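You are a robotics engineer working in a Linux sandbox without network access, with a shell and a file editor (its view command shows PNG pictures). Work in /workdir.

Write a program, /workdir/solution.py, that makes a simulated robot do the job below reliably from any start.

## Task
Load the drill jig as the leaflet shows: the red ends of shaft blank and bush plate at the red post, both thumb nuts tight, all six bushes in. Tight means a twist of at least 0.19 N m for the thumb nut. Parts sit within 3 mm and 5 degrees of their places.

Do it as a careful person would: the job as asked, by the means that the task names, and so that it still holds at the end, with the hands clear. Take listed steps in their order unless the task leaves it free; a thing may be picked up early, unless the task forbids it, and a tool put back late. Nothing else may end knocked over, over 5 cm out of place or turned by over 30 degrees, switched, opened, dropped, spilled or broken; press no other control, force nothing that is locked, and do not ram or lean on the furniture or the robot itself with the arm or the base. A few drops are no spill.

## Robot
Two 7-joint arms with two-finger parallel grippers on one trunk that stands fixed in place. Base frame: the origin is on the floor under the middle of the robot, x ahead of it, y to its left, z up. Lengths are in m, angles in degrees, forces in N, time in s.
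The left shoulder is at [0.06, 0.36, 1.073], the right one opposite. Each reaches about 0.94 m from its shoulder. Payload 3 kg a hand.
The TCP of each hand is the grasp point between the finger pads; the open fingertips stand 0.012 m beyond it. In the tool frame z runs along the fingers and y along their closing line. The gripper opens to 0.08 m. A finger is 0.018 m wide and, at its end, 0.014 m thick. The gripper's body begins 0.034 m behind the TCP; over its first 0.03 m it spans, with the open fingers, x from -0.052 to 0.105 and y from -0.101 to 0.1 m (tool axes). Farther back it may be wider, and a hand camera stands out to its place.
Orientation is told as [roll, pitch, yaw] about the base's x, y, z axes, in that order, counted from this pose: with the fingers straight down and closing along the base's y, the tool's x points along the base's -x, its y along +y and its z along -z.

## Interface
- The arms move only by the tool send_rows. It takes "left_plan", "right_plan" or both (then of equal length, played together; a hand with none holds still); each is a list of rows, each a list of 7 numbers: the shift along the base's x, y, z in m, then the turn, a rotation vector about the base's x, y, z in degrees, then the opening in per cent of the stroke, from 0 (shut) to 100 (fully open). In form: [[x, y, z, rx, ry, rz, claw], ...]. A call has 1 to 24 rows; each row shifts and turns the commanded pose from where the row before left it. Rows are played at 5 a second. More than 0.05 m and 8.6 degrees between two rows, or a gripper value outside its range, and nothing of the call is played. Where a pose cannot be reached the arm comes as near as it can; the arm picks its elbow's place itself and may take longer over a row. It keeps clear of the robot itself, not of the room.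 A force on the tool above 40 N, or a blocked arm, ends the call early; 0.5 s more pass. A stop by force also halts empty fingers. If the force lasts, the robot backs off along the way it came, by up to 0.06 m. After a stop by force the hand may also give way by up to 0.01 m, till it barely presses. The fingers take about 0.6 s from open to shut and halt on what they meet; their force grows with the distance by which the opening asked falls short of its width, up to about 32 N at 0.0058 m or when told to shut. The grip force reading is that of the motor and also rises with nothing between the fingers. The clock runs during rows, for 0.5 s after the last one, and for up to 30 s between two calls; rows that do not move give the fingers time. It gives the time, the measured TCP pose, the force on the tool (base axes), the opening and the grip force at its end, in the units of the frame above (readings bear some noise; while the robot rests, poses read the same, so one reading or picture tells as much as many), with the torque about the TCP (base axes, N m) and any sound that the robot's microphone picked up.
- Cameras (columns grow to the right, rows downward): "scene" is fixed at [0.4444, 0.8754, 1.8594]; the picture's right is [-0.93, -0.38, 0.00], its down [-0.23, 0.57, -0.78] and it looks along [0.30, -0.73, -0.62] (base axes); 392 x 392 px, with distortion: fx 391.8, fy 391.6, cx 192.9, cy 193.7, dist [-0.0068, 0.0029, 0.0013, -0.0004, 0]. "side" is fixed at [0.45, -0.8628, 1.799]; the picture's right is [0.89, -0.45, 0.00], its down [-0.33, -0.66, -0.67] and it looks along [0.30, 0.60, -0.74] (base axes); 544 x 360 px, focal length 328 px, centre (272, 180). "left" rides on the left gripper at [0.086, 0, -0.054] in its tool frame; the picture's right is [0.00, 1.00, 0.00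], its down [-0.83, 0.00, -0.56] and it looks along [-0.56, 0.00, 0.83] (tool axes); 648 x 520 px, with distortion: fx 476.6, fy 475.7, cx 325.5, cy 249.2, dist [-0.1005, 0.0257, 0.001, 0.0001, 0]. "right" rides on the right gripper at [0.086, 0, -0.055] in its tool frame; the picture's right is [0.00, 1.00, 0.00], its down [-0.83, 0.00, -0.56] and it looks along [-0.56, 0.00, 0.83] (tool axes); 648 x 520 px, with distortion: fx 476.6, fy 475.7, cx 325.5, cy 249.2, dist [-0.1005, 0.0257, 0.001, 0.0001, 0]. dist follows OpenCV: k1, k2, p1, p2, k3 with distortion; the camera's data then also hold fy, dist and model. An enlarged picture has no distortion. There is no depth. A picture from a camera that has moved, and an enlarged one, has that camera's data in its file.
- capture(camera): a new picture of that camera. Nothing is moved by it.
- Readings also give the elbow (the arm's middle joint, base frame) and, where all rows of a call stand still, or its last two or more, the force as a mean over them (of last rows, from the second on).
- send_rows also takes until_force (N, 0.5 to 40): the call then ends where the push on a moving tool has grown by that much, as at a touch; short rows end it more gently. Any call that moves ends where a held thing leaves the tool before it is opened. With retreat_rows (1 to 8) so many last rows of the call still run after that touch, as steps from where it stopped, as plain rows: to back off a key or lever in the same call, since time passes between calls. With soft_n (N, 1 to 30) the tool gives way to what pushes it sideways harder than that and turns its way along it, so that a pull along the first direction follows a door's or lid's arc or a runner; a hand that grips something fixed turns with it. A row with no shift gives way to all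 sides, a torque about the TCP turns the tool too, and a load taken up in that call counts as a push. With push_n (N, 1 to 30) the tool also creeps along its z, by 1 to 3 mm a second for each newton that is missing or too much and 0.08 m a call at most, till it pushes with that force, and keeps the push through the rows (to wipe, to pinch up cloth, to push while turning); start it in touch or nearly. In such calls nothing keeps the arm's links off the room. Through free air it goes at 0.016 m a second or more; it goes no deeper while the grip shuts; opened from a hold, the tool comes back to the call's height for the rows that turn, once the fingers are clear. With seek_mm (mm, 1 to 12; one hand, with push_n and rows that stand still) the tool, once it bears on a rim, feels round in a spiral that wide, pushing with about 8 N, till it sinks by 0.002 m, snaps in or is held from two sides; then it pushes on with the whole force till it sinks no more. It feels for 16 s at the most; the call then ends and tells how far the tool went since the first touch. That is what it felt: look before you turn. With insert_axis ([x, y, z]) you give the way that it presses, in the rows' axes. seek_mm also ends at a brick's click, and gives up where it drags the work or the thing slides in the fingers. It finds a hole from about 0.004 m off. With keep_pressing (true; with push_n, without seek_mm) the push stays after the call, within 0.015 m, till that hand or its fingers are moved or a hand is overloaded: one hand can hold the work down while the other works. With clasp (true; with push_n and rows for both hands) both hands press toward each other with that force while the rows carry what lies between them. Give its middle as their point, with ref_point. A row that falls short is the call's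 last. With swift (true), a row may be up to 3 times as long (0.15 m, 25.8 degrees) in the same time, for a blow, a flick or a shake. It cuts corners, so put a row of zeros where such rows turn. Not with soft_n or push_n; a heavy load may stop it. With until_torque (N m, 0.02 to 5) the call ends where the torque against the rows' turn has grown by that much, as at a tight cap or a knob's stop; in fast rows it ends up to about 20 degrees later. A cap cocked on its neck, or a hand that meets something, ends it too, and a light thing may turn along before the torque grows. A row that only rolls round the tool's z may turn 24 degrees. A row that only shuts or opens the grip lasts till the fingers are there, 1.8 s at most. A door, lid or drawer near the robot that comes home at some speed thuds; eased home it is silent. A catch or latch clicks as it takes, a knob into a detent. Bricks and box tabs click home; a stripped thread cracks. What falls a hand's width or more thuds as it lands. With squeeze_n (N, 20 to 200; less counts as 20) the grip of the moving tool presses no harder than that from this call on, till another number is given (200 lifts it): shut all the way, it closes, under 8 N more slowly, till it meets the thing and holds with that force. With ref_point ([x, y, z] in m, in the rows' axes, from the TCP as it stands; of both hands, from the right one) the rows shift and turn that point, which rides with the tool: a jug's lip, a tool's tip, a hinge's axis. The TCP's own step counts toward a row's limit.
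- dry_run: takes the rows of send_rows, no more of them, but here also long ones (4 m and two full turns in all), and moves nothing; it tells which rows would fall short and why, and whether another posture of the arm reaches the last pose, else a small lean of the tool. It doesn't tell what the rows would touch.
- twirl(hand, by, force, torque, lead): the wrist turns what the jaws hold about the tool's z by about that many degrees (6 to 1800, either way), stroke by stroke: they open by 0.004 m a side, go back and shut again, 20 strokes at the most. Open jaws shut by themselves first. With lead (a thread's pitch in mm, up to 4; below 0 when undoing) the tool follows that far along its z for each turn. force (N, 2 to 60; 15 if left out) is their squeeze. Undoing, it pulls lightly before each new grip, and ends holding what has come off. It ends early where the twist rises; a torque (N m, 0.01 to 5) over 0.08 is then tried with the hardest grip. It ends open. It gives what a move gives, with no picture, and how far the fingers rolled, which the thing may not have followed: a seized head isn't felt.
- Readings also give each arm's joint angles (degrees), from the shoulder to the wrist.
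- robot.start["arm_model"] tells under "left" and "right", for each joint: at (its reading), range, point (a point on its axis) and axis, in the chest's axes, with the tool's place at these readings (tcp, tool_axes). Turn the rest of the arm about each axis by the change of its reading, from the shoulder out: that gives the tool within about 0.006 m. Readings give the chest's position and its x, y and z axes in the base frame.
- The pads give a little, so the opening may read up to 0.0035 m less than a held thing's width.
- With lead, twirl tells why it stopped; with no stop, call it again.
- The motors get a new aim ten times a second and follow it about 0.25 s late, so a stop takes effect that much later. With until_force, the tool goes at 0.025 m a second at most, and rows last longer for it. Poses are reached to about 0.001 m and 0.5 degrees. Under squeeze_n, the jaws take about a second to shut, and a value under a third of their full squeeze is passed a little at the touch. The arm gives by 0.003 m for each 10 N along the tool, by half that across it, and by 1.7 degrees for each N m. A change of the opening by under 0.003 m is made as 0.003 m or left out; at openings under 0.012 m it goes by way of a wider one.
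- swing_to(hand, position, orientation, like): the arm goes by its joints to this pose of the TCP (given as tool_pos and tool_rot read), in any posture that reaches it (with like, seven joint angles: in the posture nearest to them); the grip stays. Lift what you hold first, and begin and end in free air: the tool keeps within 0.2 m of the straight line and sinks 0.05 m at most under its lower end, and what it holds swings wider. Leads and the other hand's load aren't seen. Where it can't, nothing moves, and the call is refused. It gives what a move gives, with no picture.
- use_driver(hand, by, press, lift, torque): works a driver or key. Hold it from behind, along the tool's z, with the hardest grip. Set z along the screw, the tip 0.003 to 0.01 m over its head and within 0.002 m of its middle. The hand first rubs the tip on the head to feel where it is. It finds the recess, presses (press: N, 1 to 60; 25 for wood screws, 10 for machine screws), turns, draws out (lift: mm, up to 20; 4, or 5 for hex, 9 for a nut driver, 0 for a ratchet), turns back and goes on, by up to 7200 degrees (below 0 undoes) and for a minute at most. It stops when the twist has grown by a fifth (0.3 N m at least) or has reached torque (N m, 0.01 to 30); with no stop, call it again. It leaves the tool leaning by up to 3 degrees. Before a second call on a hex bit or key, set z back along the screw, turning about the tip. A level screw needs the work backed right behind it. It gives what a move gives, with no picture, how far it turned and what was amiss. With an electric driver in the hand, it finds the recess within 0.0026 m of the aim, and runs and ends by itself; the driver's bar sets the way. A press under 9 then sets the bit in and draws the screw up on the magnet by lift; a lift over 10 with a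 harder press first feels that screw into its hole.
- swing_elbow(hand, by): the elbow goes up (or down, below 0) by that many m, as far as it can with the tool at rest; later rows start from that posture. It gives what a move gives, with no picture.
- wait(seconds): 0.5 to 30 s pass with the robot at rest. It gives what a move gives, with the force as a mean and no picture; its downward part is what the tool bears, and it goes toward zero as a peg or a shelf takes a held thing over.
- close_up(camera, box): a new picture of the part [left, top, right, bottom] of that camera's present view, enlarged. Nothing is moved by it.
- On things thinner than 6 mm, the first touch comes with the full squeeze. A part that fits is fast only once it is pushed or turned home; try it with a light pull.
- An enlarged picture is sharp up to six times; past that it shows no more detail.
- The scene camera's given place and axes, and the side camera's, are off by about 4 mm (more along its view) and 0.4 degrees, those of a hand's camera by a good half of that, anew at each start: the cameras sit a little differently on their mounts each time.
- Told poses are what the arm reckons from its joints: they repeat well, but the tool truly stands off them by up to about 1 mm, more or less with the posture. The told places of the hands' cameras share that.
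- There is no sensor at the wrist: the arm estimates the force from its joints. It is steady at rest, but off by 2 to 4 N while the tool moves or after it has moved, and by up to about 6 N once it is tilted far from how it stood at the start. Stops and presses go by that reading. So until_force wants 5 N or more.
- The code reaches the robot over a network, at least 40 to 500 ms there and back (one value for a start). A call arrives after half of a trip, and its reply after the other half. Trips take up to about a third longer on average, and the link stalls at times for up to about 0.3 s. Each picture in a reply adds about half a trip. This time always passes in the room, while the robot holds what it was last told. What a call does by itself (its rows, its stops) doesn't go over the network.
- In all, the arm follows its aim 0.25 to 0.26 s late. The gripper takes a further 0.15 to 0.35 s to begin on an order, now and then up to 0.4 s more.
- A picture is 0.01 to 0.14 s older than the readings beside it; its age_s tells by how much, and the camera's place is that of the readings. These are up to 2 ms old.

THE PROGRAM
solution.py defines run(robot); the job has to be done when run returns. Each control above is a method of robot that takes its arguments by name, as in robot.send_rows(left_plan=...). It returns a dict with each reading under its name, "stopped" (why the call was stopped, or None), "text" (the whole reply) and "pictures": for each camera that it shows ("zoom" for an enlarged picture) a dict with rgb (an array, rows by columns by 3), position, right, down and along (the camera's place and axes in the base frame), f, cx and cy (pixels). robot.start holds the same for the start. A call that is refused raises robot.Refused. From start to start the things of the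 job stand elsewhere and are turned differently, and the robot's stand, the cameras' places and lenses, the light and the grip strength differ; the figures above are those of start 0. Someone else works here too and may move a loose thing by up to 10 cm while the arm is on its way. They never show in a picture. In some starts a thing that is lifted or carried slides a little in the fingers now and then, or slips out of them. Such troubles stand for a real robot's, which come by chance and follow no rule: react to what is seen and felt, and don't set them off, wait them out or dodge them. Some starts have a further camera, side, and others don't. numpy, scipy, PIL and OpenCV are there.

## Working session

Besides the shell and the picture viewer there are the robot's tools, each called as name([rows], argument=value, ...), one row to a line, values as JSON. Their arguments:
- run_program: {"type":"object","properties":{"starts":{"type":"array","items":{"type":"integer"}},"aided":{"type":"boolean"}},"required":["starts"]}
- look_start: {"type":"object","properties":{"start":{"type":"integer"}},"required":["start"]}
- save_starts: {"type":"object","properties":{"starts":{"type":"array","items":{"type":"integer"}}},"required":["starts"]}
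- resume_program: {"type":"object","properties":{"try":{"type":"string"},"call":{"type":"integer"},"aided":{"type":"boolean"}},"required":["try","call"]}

Start 0 reads:
t: 0.0
left_tool_pos: [0.3331, 0.0431, 1.165]
left_tool_rot: [0.0, 0.0, 0.0]
left_contact_force: [0.0, 0.0, 0.0]
left_wrist_torque: [0.0, 0.0, 0.0]
left_finger_gap: 0.0802
left_finger_force: 0.1
left_joint angles: [39.3, -25.9, 8.4, 130.8, 3.8, 74.8, 45.9]
left_elbow: [0.002, 0.391, 1.393]
right_tool_pos: [0.385, -0.3704, 1.1531]
right_tool_rot: [0.0, 0.0, 0.0]
right_contact_force: [0.0, 0.0, 0.0]
right_wrist_torque: [0.0, 0.0, 0.0]
right_finger_gap: 0.0802
right_finger_force: 0.1
right_joint angles: [4.6, -43.2, -5.0, 145.1, -3.5, 78.0, 1.7]
right_elbow: [-0.0959, -0.3799, 1.36]
chest position: [0.0001, 0.0, 1.073]
chest axes: [[1.0, 0.0, 0.0], [0.0, 1.0, 0.0], [0.0, 0.0, 1.0]]
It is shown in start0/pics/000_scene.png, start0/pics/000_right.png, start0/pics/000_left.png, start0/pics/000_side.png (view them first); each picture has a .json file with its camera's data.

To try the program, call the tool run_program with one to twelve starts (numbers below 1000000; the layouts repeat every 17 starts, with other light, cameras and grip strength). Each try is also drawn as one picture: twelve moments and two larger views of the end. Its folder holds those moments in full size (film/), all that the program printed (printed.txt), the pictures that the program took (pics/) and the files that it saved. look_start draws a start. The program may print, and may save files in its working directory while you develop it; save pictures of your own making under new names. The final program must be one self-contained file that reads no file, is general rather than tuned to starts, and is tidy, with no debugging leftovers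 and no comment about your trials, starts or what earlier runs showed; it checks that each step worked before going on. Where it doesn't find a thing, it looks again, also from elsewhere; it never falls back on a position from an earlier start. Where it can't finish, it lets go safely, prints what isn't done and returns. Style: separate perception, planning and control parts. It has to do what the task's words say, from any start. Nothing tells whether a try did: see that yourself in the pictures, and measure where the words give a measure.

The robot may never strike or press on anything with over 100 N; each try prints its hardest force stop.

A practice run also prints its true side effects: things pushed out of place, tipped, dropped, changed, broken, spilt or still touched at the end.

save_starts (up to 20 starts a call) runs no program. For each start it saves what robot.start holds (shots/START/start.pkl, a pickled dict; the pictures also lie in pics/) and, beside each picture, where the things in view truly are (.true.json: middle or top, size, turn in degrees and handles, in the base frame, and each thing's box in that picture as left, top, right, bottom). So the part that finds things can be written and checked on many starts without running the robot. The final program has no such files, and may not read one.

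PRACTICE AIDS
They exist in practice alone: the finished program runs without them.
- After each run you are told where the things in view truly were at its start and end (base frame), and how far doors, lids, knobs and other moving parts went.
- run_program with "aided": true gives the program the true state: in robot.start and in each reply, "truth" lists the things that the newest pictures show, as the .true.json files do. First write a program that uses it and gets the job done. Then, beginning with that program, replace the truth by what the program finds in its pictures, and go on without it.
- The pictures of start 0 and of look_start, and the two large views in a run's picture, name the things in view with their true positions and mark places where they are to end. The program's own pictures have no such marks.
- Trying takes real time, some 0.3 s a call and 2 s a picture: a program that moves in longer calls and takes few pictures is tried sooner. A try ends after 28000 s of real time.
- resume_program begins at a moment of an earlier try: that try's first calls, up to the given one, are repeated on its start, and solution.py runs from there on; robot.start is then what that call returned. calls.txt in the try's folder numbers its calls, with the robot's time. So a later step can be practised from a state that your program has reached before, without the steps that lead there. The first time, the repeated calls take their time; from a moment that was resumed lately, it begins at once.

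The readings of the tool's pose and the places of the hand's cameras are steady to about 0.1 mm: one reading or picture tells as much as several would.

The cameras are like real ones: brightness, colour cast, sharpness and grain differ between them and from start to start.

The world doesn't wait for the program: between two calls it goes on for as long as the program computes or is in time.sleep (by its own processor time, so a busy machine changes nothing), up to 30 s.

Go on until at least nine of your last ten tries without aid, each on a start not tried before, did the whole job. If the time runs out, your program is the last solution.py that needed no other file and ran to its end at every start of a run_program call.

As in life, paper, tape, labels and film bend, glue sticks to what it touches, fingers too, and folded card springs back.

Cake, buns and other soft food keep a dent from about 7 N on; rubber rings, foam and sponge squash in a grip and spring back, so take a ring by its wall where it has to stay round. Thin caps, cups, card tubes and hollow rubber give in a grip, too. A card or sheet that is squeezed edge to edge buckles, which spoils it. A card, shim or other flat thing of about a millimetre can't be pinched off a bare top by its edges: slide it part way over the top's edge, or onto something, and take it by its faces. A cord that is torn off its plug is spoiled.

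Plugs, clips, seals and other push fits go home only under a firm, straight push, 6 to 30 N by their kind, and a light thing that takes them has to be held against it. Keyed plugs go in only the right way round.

```bash
cd /workdir; ls -laR . | head -50; cat start0/pics/*.json; nproc; free -g; python3 -c "import numpy, scipy, cv2, PIL, sys; print(sys.version, numpy.__version__, scipy.__version__, cv2.__version__, PIL.__version__)"
```

```text
.:
total 16
drwxr-xr-x  4 agent agent 4096 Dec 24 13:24 .
drwxr-xr-x 22 root  root  4096 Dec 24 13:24 ..
drwxr-xr-x  2 agent agent 4096 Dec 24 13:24 pics
drwxr-xr-x  3 agent agent 4096 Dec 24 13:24 start0

./pics:
total 8
drwxr-xr-x 2 agent agent 4096 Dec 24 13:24 .
drwxr-xr-x 4 agent agent 4096 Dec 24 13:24 ..

./start0:
total 12
drwxr-xr-x 3 agent agent 4096 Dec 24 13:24 .
drwxr-xr-x 4 agent agent 4096 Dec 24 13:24 ..
drwxr-xr-x 2 agent agent 4096 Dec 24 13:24 pics

./start0/pics:
total 1360
drwxr-xr-x 2 agent agent   4096 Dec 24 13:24 .
drwxr-xr-x 3 agent agent   4096 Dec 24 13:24 ..
-rw-r--r-- 1 agent agent    270 Jan  1  1970 000_left.json
-rw-r--r-- 1 agent agent 413504 Jan  1  1970 000_left.png
-rw-r--r-- 1 agent agent    271 Jan  1  1970 000_right.json
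-rw-r--r-- 1 agent agent 389106 Jan  1  1970 000_right.png
-rw-r--r-- 1 agent agent    276 Jan  1  1970 000_scene.json
-rw-r--r-- 1 agent agent 268796 Jan  1  1970 000_scene.png
-rw-r--r-- 1 agent agent    193 Jan  1  1970 000_side.json
-rw-r--r-- 1 agent agent 292295 Jan  1  1970 000_side.png
{"position": [0.2467, 0.0432, 1.2185], "right": [0.0004, 1.0, -0.0007], "down": [0.8272, 0.0, 0.5619], "along": [0.5619, -0.0008, -0.8272], "f": 476.6, "cx": 325.5, "cy": 249.2, "fy": 475.7, "dist": [-0.1005, 0.0257, 0.001, 0.0001, 0], "model": "radial", "age_s": 0.018}{"position": [0.2992, -0.3694, 1.2084], "right": [0.0004, 1.0, -0.0006], "down": [0.8274, 0.0, 0.5615], "along": [0.5615, -0.0007, -0.8274], "f": 476.6, "cx": 325.5, "cy": 249.2, "fy": 475.7, "dist": [-0.1005, 0.0257, 0.001, 0.0001, 0], "model": "radial", "age_s": 0.019}{"position": [0.4444, 0.8754, 1.8594], "right": [-0.9261, -0.3774, 0.0], "down": [-0.2343, 0.5749, -0.784], "along": [0.2959, -0.726, -0.6208], "f": 391.8, "cx": 192.9, "cy": 193.7, "fy": 391.6, "dist": [-0.0068, 0.0029, 0.0013, -0.0004, 0], "model": "radial", "age_s": 0.066}{"position": [0.45, -0.8628, 1.799], "right": [0.8925, -0.4511, 0.0], "down": [-0.3333, -0.6594, -0.6738], "along": [0.304, 0.6013, -0.7389], "f": 328.1, "cx": 272.0, "cy": 180.0, "age_s": 0.1}2
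               total        used        free      shared  buff/cache   available
Mem:               3           0           3           0           0           3
Swap:              0           0           0
3.13.15 (main, Aug  5 2026, 12:25:43) [GCC 15.3.0] 2.3.5 1.16.1 4.12.0 12.3.0
```

View /workdir/start0/pics/000_scene.png

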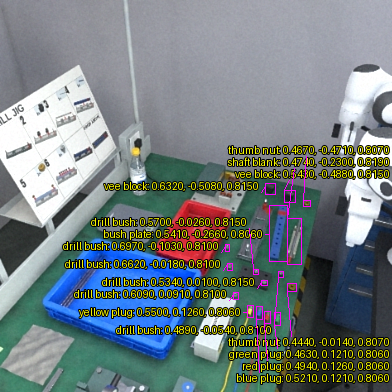

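View /workdir/start0/pics/000_right.png

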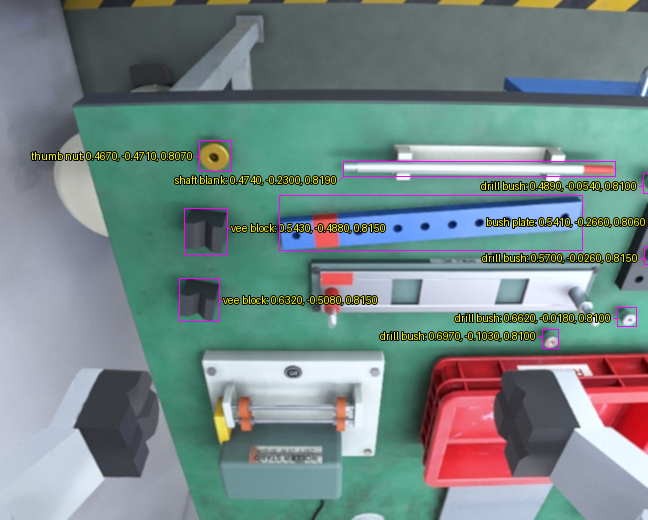

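View /workdir/start0/pics/000_left.png

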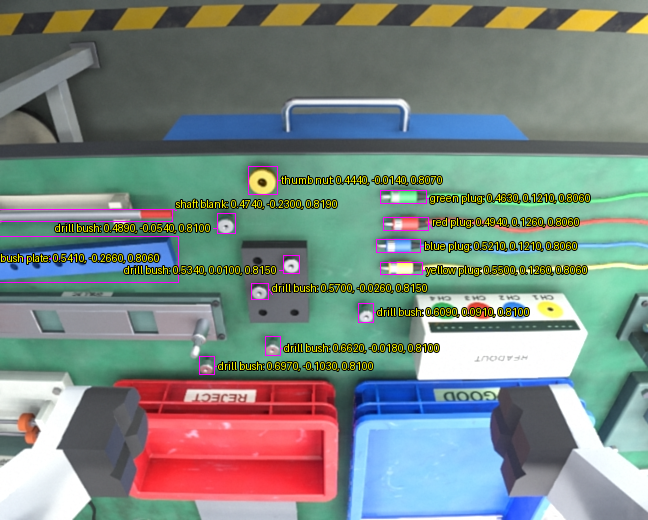

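View /workdir/start0/pics/000_side.png

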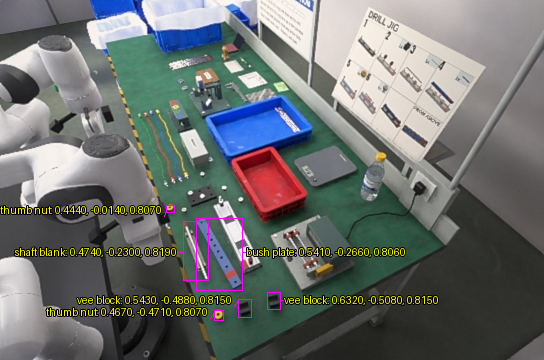

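save_starts(starts=[0,1,2,3,4,5,6,7,8,9,10,11,12,13,14,15,16])

```text
shots/0: start.pkl, pics/000_scene.true.json, pics/000_right.true.json, pics/000_left.true.json, pics/000_side.true.json
shots/1: start.pkl, pics/000_scene.true.json, pics/000_right.true.json, pics/000_left.true.json, pics/000_side.true.json
shots/2: start.pkl, pics/000_scene.true.json, pics/000_right.true.json, pics/000_left.true.json, pics/000_side.true.json
shots/3: start.pkl, pics/000_scene.true.json, pics/000_right.true.json, pics/000_left.true.json, pics/000_side.true.json
shots/4: start.pkl, pics/000_scene.true.json, pics/000_right.true.json, pics/000_left.true.json, pics/000_side.true.json
shots/5: start.pkl, pics/000_scene.true.json, pics/000_right.true.json, pics/000_left.true.json, pics/000_side.true.json
shots/6: start.pkl, pics/000_scene.true.json, pics/000_right.true.json, pics/000_left.true.json, pics/000_side.true.json
shots/7: start.pkl, pics/000_scene.true.json, pics/000_right.true.json, pics/000_left.true.json, pics/000_side.true.json
shots/8: start.pkl, pics/000_scene.true.json, pics/000_right.true.json, pics/000_left.true.json, pics/000_side.true.json
shots/9: start.pkl, pics/000_scene.true.json, pics/000_right.true.json, pics/000_left.true.json, pics/000_side.true.json
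shots/10: start.pkl, pics/000_scene.true.json, pics/000_right.true.json, pics/000_left.true.json, pics/000_side.true.json
shots/11: start.pkl, pics/000_scene.true.json, pics/000_right.true.json, pics/000_left.true.json, pics/000_side.true.json
shots/12: start.pkl, pics/000_scene.true.json, pics/000_right.true.json, pics/000_left.true.json, pics/000_side.true.json
shots/13: start.pkl, pics/000_scene.true.json, pics/000_right.true.json, pics/000_left.true.json, pics/000_side.true.json
shots/14: start.pkl, pics/000_scene.true.json, pics/000_right.true.json, pics/000_left.true.json, pics/000_side.true.json
shots/15: start.pkl, pics/000_scene.true.json, pics/000_right.true.json, pics/000_left.true.json, pics/000_side.true.json
shots/16: start.pkl, pics/000_scene.true.json, pics/000_right.true.json, pics/000_left.true.json, pics/000_side.true.json
```

```bash
cd /workdir; ls -R shots | head -40; cat shots/0/pics/*right*.true.json
```

```text
shots:
0
1
10
11
12
13
14
15
16
2
3
4
5
6
7
8
9

shots/0:
pics
start.pkl

shots/0/pics:
000_left.json
000_left.png
000_left.true.json
000_right.json
000_right.png
000_right.true.json
000_scene.json
000_scene.png
000_scene.true.json
000_side.json
000_side.png
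000_side.true.json

shots/1:
pics
start.pkl
{"time_s": 0.0, "things": [{"name": "vee block", "centre": [0.543, -0.488, 0.815], "size": [0.03, 0.036, 0.03], "yaw": -9.0, "tilt": 0, "foot_top_z": [0.8, 0.83], "box": [184, 208, 227, 254]}, {"name": "vee block", "centre": [0.632, -0.508, 0.815], "size": [0.03, 0.036, 0.03], "yaw": -13.0, "tilt": 0, "foot_top_z": [0.8, 0.83], "box": [179, 278, 219, 321]}, {"name": "shaft blank", "centre": [0.474, -0.23, 0.819], "size": [0.25, 0.01, 0.01], "yaw": 90.0, "tilt": 0, "foot_top_z": [0.814, 0.824], "box": [343, 161, 615, 176]}, {"name": "bush plate", "centre": [0.541, -0.266, 0.806], "size": [0.298, 0.032, 0.012], "yaw": -85.0, "tilt": 0, "foot_top_z": [0.8, 0.812], "box": [279, 195, 582, 250]}, {"name": "drill bush", "centre": [0.534, 0.01, 0.815], "size": [0.016, 0.016, 0.02], "yaw": -90.0, "tilt": 0, "foot_top_z": [0.805, 0.825]}, {"name": "drill bush", "centre": [0.489, -0.054, 0.81], "size": [0.016, 0.016, 0.02], "yaw": 127.0, "tilt": 0, "foot_top_z": [0.8, 0.82], "box": [643, 173, 666, 193]}, {"name": "drill bush", "centre": [0.609, 0.091, 0.81], "size": [0.016, 0.016, 0.02], "yaw": 49.0, "tilt": 0, "foot_top_z": [0.8, 0.82]}, {"name": "drill bush", "centre": [0.57, -0.026, 0.815], "size": [0.016, 0.016, 0.02], "yaw": -90.0, "tilt": 0, "foot_top_z": [0.805, 0.825], "box": [644, 247, 663, 264]}, {"name": "drill bush", "centre": [0.662, -0.018, 0.81], "size": [0.016, 0.016, 0.02], "yaw": 115.0, "tilt": 0, "foot_top_z": [0.8, 0.82], "box": [617, 307, 636, 326]}, {"name": "drill bush", "centre": [0.697, -0.103, 0.81], "size": [0.016, 0.016, 0.02], "yaw": 103.0, "tilt": 0, "foot_top_z": [0.8, 0.82], "box": [542, 329, 558, 348]}, {"name": "thumb nut", "centre": [0.444, -0.014, 0.807], "size": [0.026, 0.026, 0.014], "yaw": 17.0, "tilt":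 0, "foot_top_z": [0.8, 0.814]}, {"name": "thumb nut", "centre": [0.467, -0.471, 0.807], "size": [0.026, 0.026, 0.014], "yaw": -99.0, "tilt": 0, "foot_top_z": [0.8, 0.814], "box": [199, 140, 231, 171]}, {"name": "green plug", "centre": [0.463, 0.121, 0.806], "size": [0.013, 0.013, 0.046], "yaw": -180.0, "tilt": 90, "foot_top_z": [0.799, 0.814]}, {"name": "red plug", "centre": [0.494, 0.126, 0.806], "size": [0.013, 0.013, 0.046], "yaw": 0.0, "tilt": 90, "foot_top_z": [0.799, 0.814]}, {"name": "blue plug", "centre": [0.521, 0.121, 0.806], "size": [0.013, 0.013, 0.046], "yaw": -180.0, "tilt": 90, "foot_top_z": [0.799, 0.814]}, {"name": "yellow plug", "centre": [0.55, 0.126, 0.806], "size": [0.013, 0.013, 0.046], "yaw": -180.0, "tilt": 90, "foot_top_z": [0.799, 0.814]}]}
```

```bash
cd /workdir; mkdir -p dev; cat > dev/ov.py <<'E'
import pickle, numpy as np, cv2, json
for s in range(17):
    d=pickle.load(open(f'shots/{s}/start.pkl','rb'))
    if s==0:
        for k,v in d.items():
            if k=='pictures':
                for c,p in v.items(): print(c,{a:(b if a!='rgb' else b.shape) for a,b in p.items()})
            else: print(k,v)
    print(s, list(d['pictures']), d['left_tool_pos'], d['right_tool_pos'], d['left_tool_rot'], d['right_tool_rot'], d.get('chest position'))
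E
python3 dev/ov.py
```

```text
stopped None
text t: 0.0
left_tool_pos: [0.3331, 0.0431, 1.165]
left_tool_rot: [0.0, 0.0, 0.0]
left_contact_force: [0.0, 0.0, 0.0]
left_wrist_torque: [0.0, 0.0, 0.0]
left_finger_gap: 0.0802
left_finger_force: 0.1
left_joint angles: [39.3, -25.9, 8.4, 130.8, 3.8, 74.8, 45.9]
left_elbow: [0.002, 0.391, 1.393]
right_tool_pos: [0.385, -0.3704, 1.1531]
right_tool_rot: [0.0, 0.0, 0.0]
right_contact_force: [0.0, 0.0, 0.0]
right_wrist_torque: [0.0, 0.0, 0.0]
right_finger_gap: 0.0802
right_finger_force: 0.1
right_joint angles: [4.6, -43.2, -5.0, 145.1, -3.5, 78.0, 1.7]
right_elbow: [-0.0959, -0.3799, 1.36]
chest position: [0.0001, 0.0, 1.073]
chest axes: [[1.0, 0.0, 0.0], [0.0, 1.0, 0.0], [0.0, 0.0, 1.0]]
t 0.0
left_tool_pos [0.3331, 0.0431, 1.165]
left_tool_rot [0.0, 0.0, 0.0]
left_contact_force [0.0, 0.0, 0.0]
left_wrist_torque [0.0, 0.0, 0.0]
left_finger_gap 0.0802
left_finger_force 0.1
left_joint angles [39.3, -25.9, 8.4, 130.8, 3.8, 74.8, 45.9]
left_elbow [0.002, 0.391, 1.393]
right_tool_pos [0.385, -0.3704, 1.1531]
right_tool_rot [0.0, 0.0, 0.0]
right_contact_force [0.0, 0.0, 0.0]
right_wrist_torque [0.0, 0.0, 0.0]
right_finger_gap 0.0802
right_finger_force 0.1
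right_joint angles [4.6, -43.2, -5.0, 145.1, -3.5, 78.0, 1.7]
right_elbow [-0.0959, -0.3799, 1.36]
chest position [0.0001, 0.0, 1.073]
chest axes [[1.0, 0.0, 0.0], [0.0, 1.0, 0.0], [0.0, 0.0, 1.0]]
scene {'position': array([0.4444, 0.8754, 1.8594]), 'right': array([-0.9261, -0.3774,  0.    ]), 'down': array([-0.2343,  0.5749, -0.784 ]), 'along': array([ 0.2959, -0.726 , -0.6208]), 'f': 391.8, 'cx': 192.9, 'cy': 193.7, 'fy': 391.6, 'dist': array([-0.0068,  0.0029,  0.0013, -0.0004,  0.    ]), 'model': 'radial', 'age_s': 0.066, 'rgb': (392, 392, 3)}
right {'position': array([ 0.2992, -0.3694,  1.2084]), 'right': array([ 4.e-04,  1.e+00, -6.e-04]), 'down': array([0.8274, 0.    , 0.5615]), 'along': array([ 5.615e-01, -7.000e-04, -8.274e-01]), 'f': 476.6, 'cx': 325.5, 'cy': 249.2, 'fy': 475.7, 'dist': array([-1.005e-01,  2.570e-02,  1.000e-03,  1.000e-04,  0.000e+00]), 'model': 'radial', 'age_s': 0.019, 'rgb': (520, 648, 3)}
left {'position': array([0.2467, 0.0432, 1.2185]), 'right': array([ 4.e-04,  1.e+00, -7.e-04]), 'down': array([0.8272, 0.    , 0.5619]), 'along': array([ 5.619e-01, -8.000e-04, -8.272e-01]), 'f': 476.6, 'cx': 325.5, 'cy': 249.2, 'fy': 475.7, 'dist': array([-1.005e-01,  2.570e-02,  1.000e-03,  1.000e-04,  0.000e+00]), 'model': 'radial', 'age_s': 0.018, 'rgb': (520, 648, 3)}
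side {'position': array([ 0.45  , -0.8628,  1.799 ]), 'right': array([ 0.8925, -0.4511,  0.    ]), 'down': array([-0.3333, -0.6594, -0.6738]), 'along': array([ 0.304 ,  0.6013, -0.7389]), 'f': 328.1, 'cx': 272.0, 'cy': 180.0, 'age_s': 0.1, 'rgb': (360, 544, 3)}
arm_model {'left': {'at': [39.25, -25.87, 8.42, 130.82, 3.81, 74.83, 45.86], 'range': [[-164.0, 164.0], [-99.0, 99.0], [-164.0, 164.0], [6.0, 174.0], [-164.0, 164.0], [-33.0, 179.0], [-209.0, 119.0]], 'point': [[0.06, 0.36, 0.0], [0.06, 0.36, 0.0], [-0.0468, 0.4472, 0.2843], [0.0025, 0.3914, 0.3199], [0.2717, 0.1062, 0.2989], [0.2717, 0.1062, 0.2989], [0.333, 0.0431, 0.192]], 'axis': [[0.0, 0.0, -1.0], [0.6327, 0.7744, 0.0], [0.3378, -0.276, -0.8998], [0.728, 0.6826, 0.0639], [-0.6723, 0.6925, 0.2616], [0.7174, 0.6966, -0.0003], [0.0001, 0.0003, 1.0]], 'slides': [False, False, False, False, False, False, False], 'tcp': [0.333, 0.043, 0.092], 'tool_axes': [[-1.0, -0.0003, 0.0001], [-0.0003, 1.0, -0.0003], [-0.0001, -0.0003, -1.0]]}, 'right': {'at': [4.6, -43.24, -4.97, 145.14, -3.48, 78.04, 1.68], 'range': [[-164.0, 164.0], [-99.0, 99.0], [-164.0, 164.0], [6.0, 174.0], [-164.0, 164.0], [-33.0, 179.0], [-209.0, 119.0]], 'point': [[0.06, -0.36, 0.0], [0.06, -0.36, 0.0], [-0.1558, -0.3774, 0.2302], [-0.0955, -0.3797, 0.2865], [0.2972, -0.3731, 0.2873], [0.2972, -0.3731, 0.2873], [0.3851, -0.3704, 0.1802]], 'axis': [[0.0, 0.0, 1.0], [-0.0802, 0.9968, 0.0], [-0.6828, -0.0549, 0.7285], [-0.017, 0.9981, 0.0594], [0.9778, 0.029, -0.2077], [-0.0296, 0.9996, 0.0], [-0.0005, 0.0, -1.0]], 'slides': [False, False, False, False, False, False, False], 'tcp': [0.385, -0.3704, 0.0802], 'tool_axes': [[-1.0, -0.0003, 0.0005], [-0.0003, 1.0, 0.0], [-0.0005, 0.0, -1.0]]}}
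0 ['scene', 'right', 'left', 'side'] [0.3331, 0.0431, 1.165] [0.385, -0.3704, 1.1531] [0.0, 0.0, 0.0] [0.0, 0.0, 0.0] [0.0001, 0.0, 1.073]
1 ['scene', 'right', 'left', 'side'] [0.4066, 0.0556, 1.0766] [0.4409, -0.48, 1.1562] [0.0, 0.0, 0.0] [0.1, 0.0, 0.1] [0.0, -0.0, 1.073]
2 ['scene', 'right', 'left', 'side'] [0.6004, 0.1598, 1.1686] [0.5606, -0.338, 1.156] [0.0, 0.0, 0.0] [0.0, 0.0, 0.0] [0.0, -0.0, 1.073]
3 ['scene', 'right', 'left', 'side'] [0.3344, 0.0326, 1.13] [0.5593, -0.3516, 1.066] [0.1, 0.0, 0.1] [0.0, 0.1, 0.0] [-0.0001, 0.0, 1.0728]
4 ['scene', 'right', 'left', 'side'] [0.5675, 0.1445, 1.101] [0.4813, -0.3062, 1.0785] [0.0, 0.0, 0.0] [0.0, 0.0, 0.0] [-0.0, -0.0, 1.073]
5 ['scene', 'right', 'left', 'side'] [0.5782, -0.0061, 1.1501] [0.4349, -0.4427, 1.1709] [0.0, 0.0, 0.1] [0.0, 0.0, 0.0] [-0.0, -0.0, 1.073]
6 ['scene', 'right', 'left', 'side'] [0.3344, 0.0301, 1.1475] [0.5246, -0.4064, 1.0652] [0.1, -0.1, -0.1] [0.0, 0.0, -0.1] [-0.0, 0.0, 1.0728]
7 ['scene', 'right', 'left', 'side'] [0.4309, 0.5569, 1.0777] [0.4886, -0.4199, 1.1192] [0.0, 0.0, 0.0] [0.0, 0.0, 0.0] [0.0, 0.0001, 1.0728]
8 ['scene', 'right', 'left', 'side'] [0.3339, -0.0278, 1.1413] [0.4779, -0.4457, 1.0931] [-0.1, 0.1, 0.2] [0.0, 0.0, 0.0] [0.0002, -0.0001, 1.073]
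9 ['scene', 'right', 'left', 'side'] [0.5478, -0.0165, 1.0849] [0.4533, -0.4104, 1.0778] [0.0, -0.1, 0.0] [0.0, 0.0, 0.0] [-0.0002, -0.0001, 1.0731]
10 ['scene', 'right', 'left', 'side'] [0.3332, 0.0397, 1.1731] [0.4677, -0.4603, 1.089] [-0.1, 0.0, 0.0] [0.0, 0.0, -0.1] [0.0001, -0.0001, 1.0732]
11 ['scene', 'right', 'left', 'side'] [0.6387, 0.1274, 1.0829] [0.4625, -0.3784, 1.08] [0.0, 0.0, 0.0] [0.0, 0.0, 0.0] [0.0, 0.0, 1.0733]
12 ['scene', 'right', 'left', 'side'] [0.5634, 0.031, 1.1313] [0.3648, -0.4144, 1.1413] [0.0, 0.0, 0.0] [0.0, 0.0, 0.0] [-0.0001, -0.0001, 1.0729]
13 ['scene', 'right', 'left', 'side'] [0.5689, 0.0405, 1.1199] [0.3651, -0.4073, 1.0755] [0.0, 0.0, 0.0] [0.0, 0.0, 0.0] [0.0, -0.0001, 1.0729]
14 ['scene', 'right', 'left', 'side'] [0.4848, 0.024, 1.1387] [0.5043, -0.4481, 1.085] [0.0, 0.0, -0.1] [-0.1, 0.1, 0.1] [0.0, -0.0, 1.0731]
15 ['scene', 'right', 'left', 'side'] [0.5626, 0.0947, 1.116] [0.4856, -0.4694, 1.1464] [0.0, 0.0, 0.0] [0.0, 0.0, 0.0] [0.0002, 0.0, 1.0731]
16 ['scene', 'right', 'left', 'side'] [0.4296, 0.5596, 1.1283] [0.4022, -0.3327, 1.128] [0.0, 0.0, 0.0] [0.0, 0.0, 0.0] [0.0, 0.0, 1.0729]
```

```bash
cd /workdir; cat > dev/ov2.py <<'E'
import pickle, numpy as np, cv2, json
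for g,ss in enumerate([range(1,5),range(5,9),range(9,13),range(13,17)]):
    rows=[]
    for s in ss:
        d=pickle.load(open(f'shots/{s}/start.pkl','rb'))
        ims=[]
        for c in ['side','right','left']:
            im=d['pictures'][c]['rgb']
            im=cv2.resize(im,None,fx=400/im.shape[0],fy=400/im.shape[0],interpolation=cv2.INTER_AREA)
            ims.append(im)
        r=np.hstack(ims).copy()
        cv2.putText(r,str(s),(5,30),0,1,(255,255,0),2)
        rows.append(r)
    w=min(r.shape[1] for r in rows)
    cv2.imwrite(f'dev/ov{g}.png',np.vstack([r[:,:w] for r in rows])[:,:,::-1])
E
python3 dev/ov2.py
```

```text
(no output)
```

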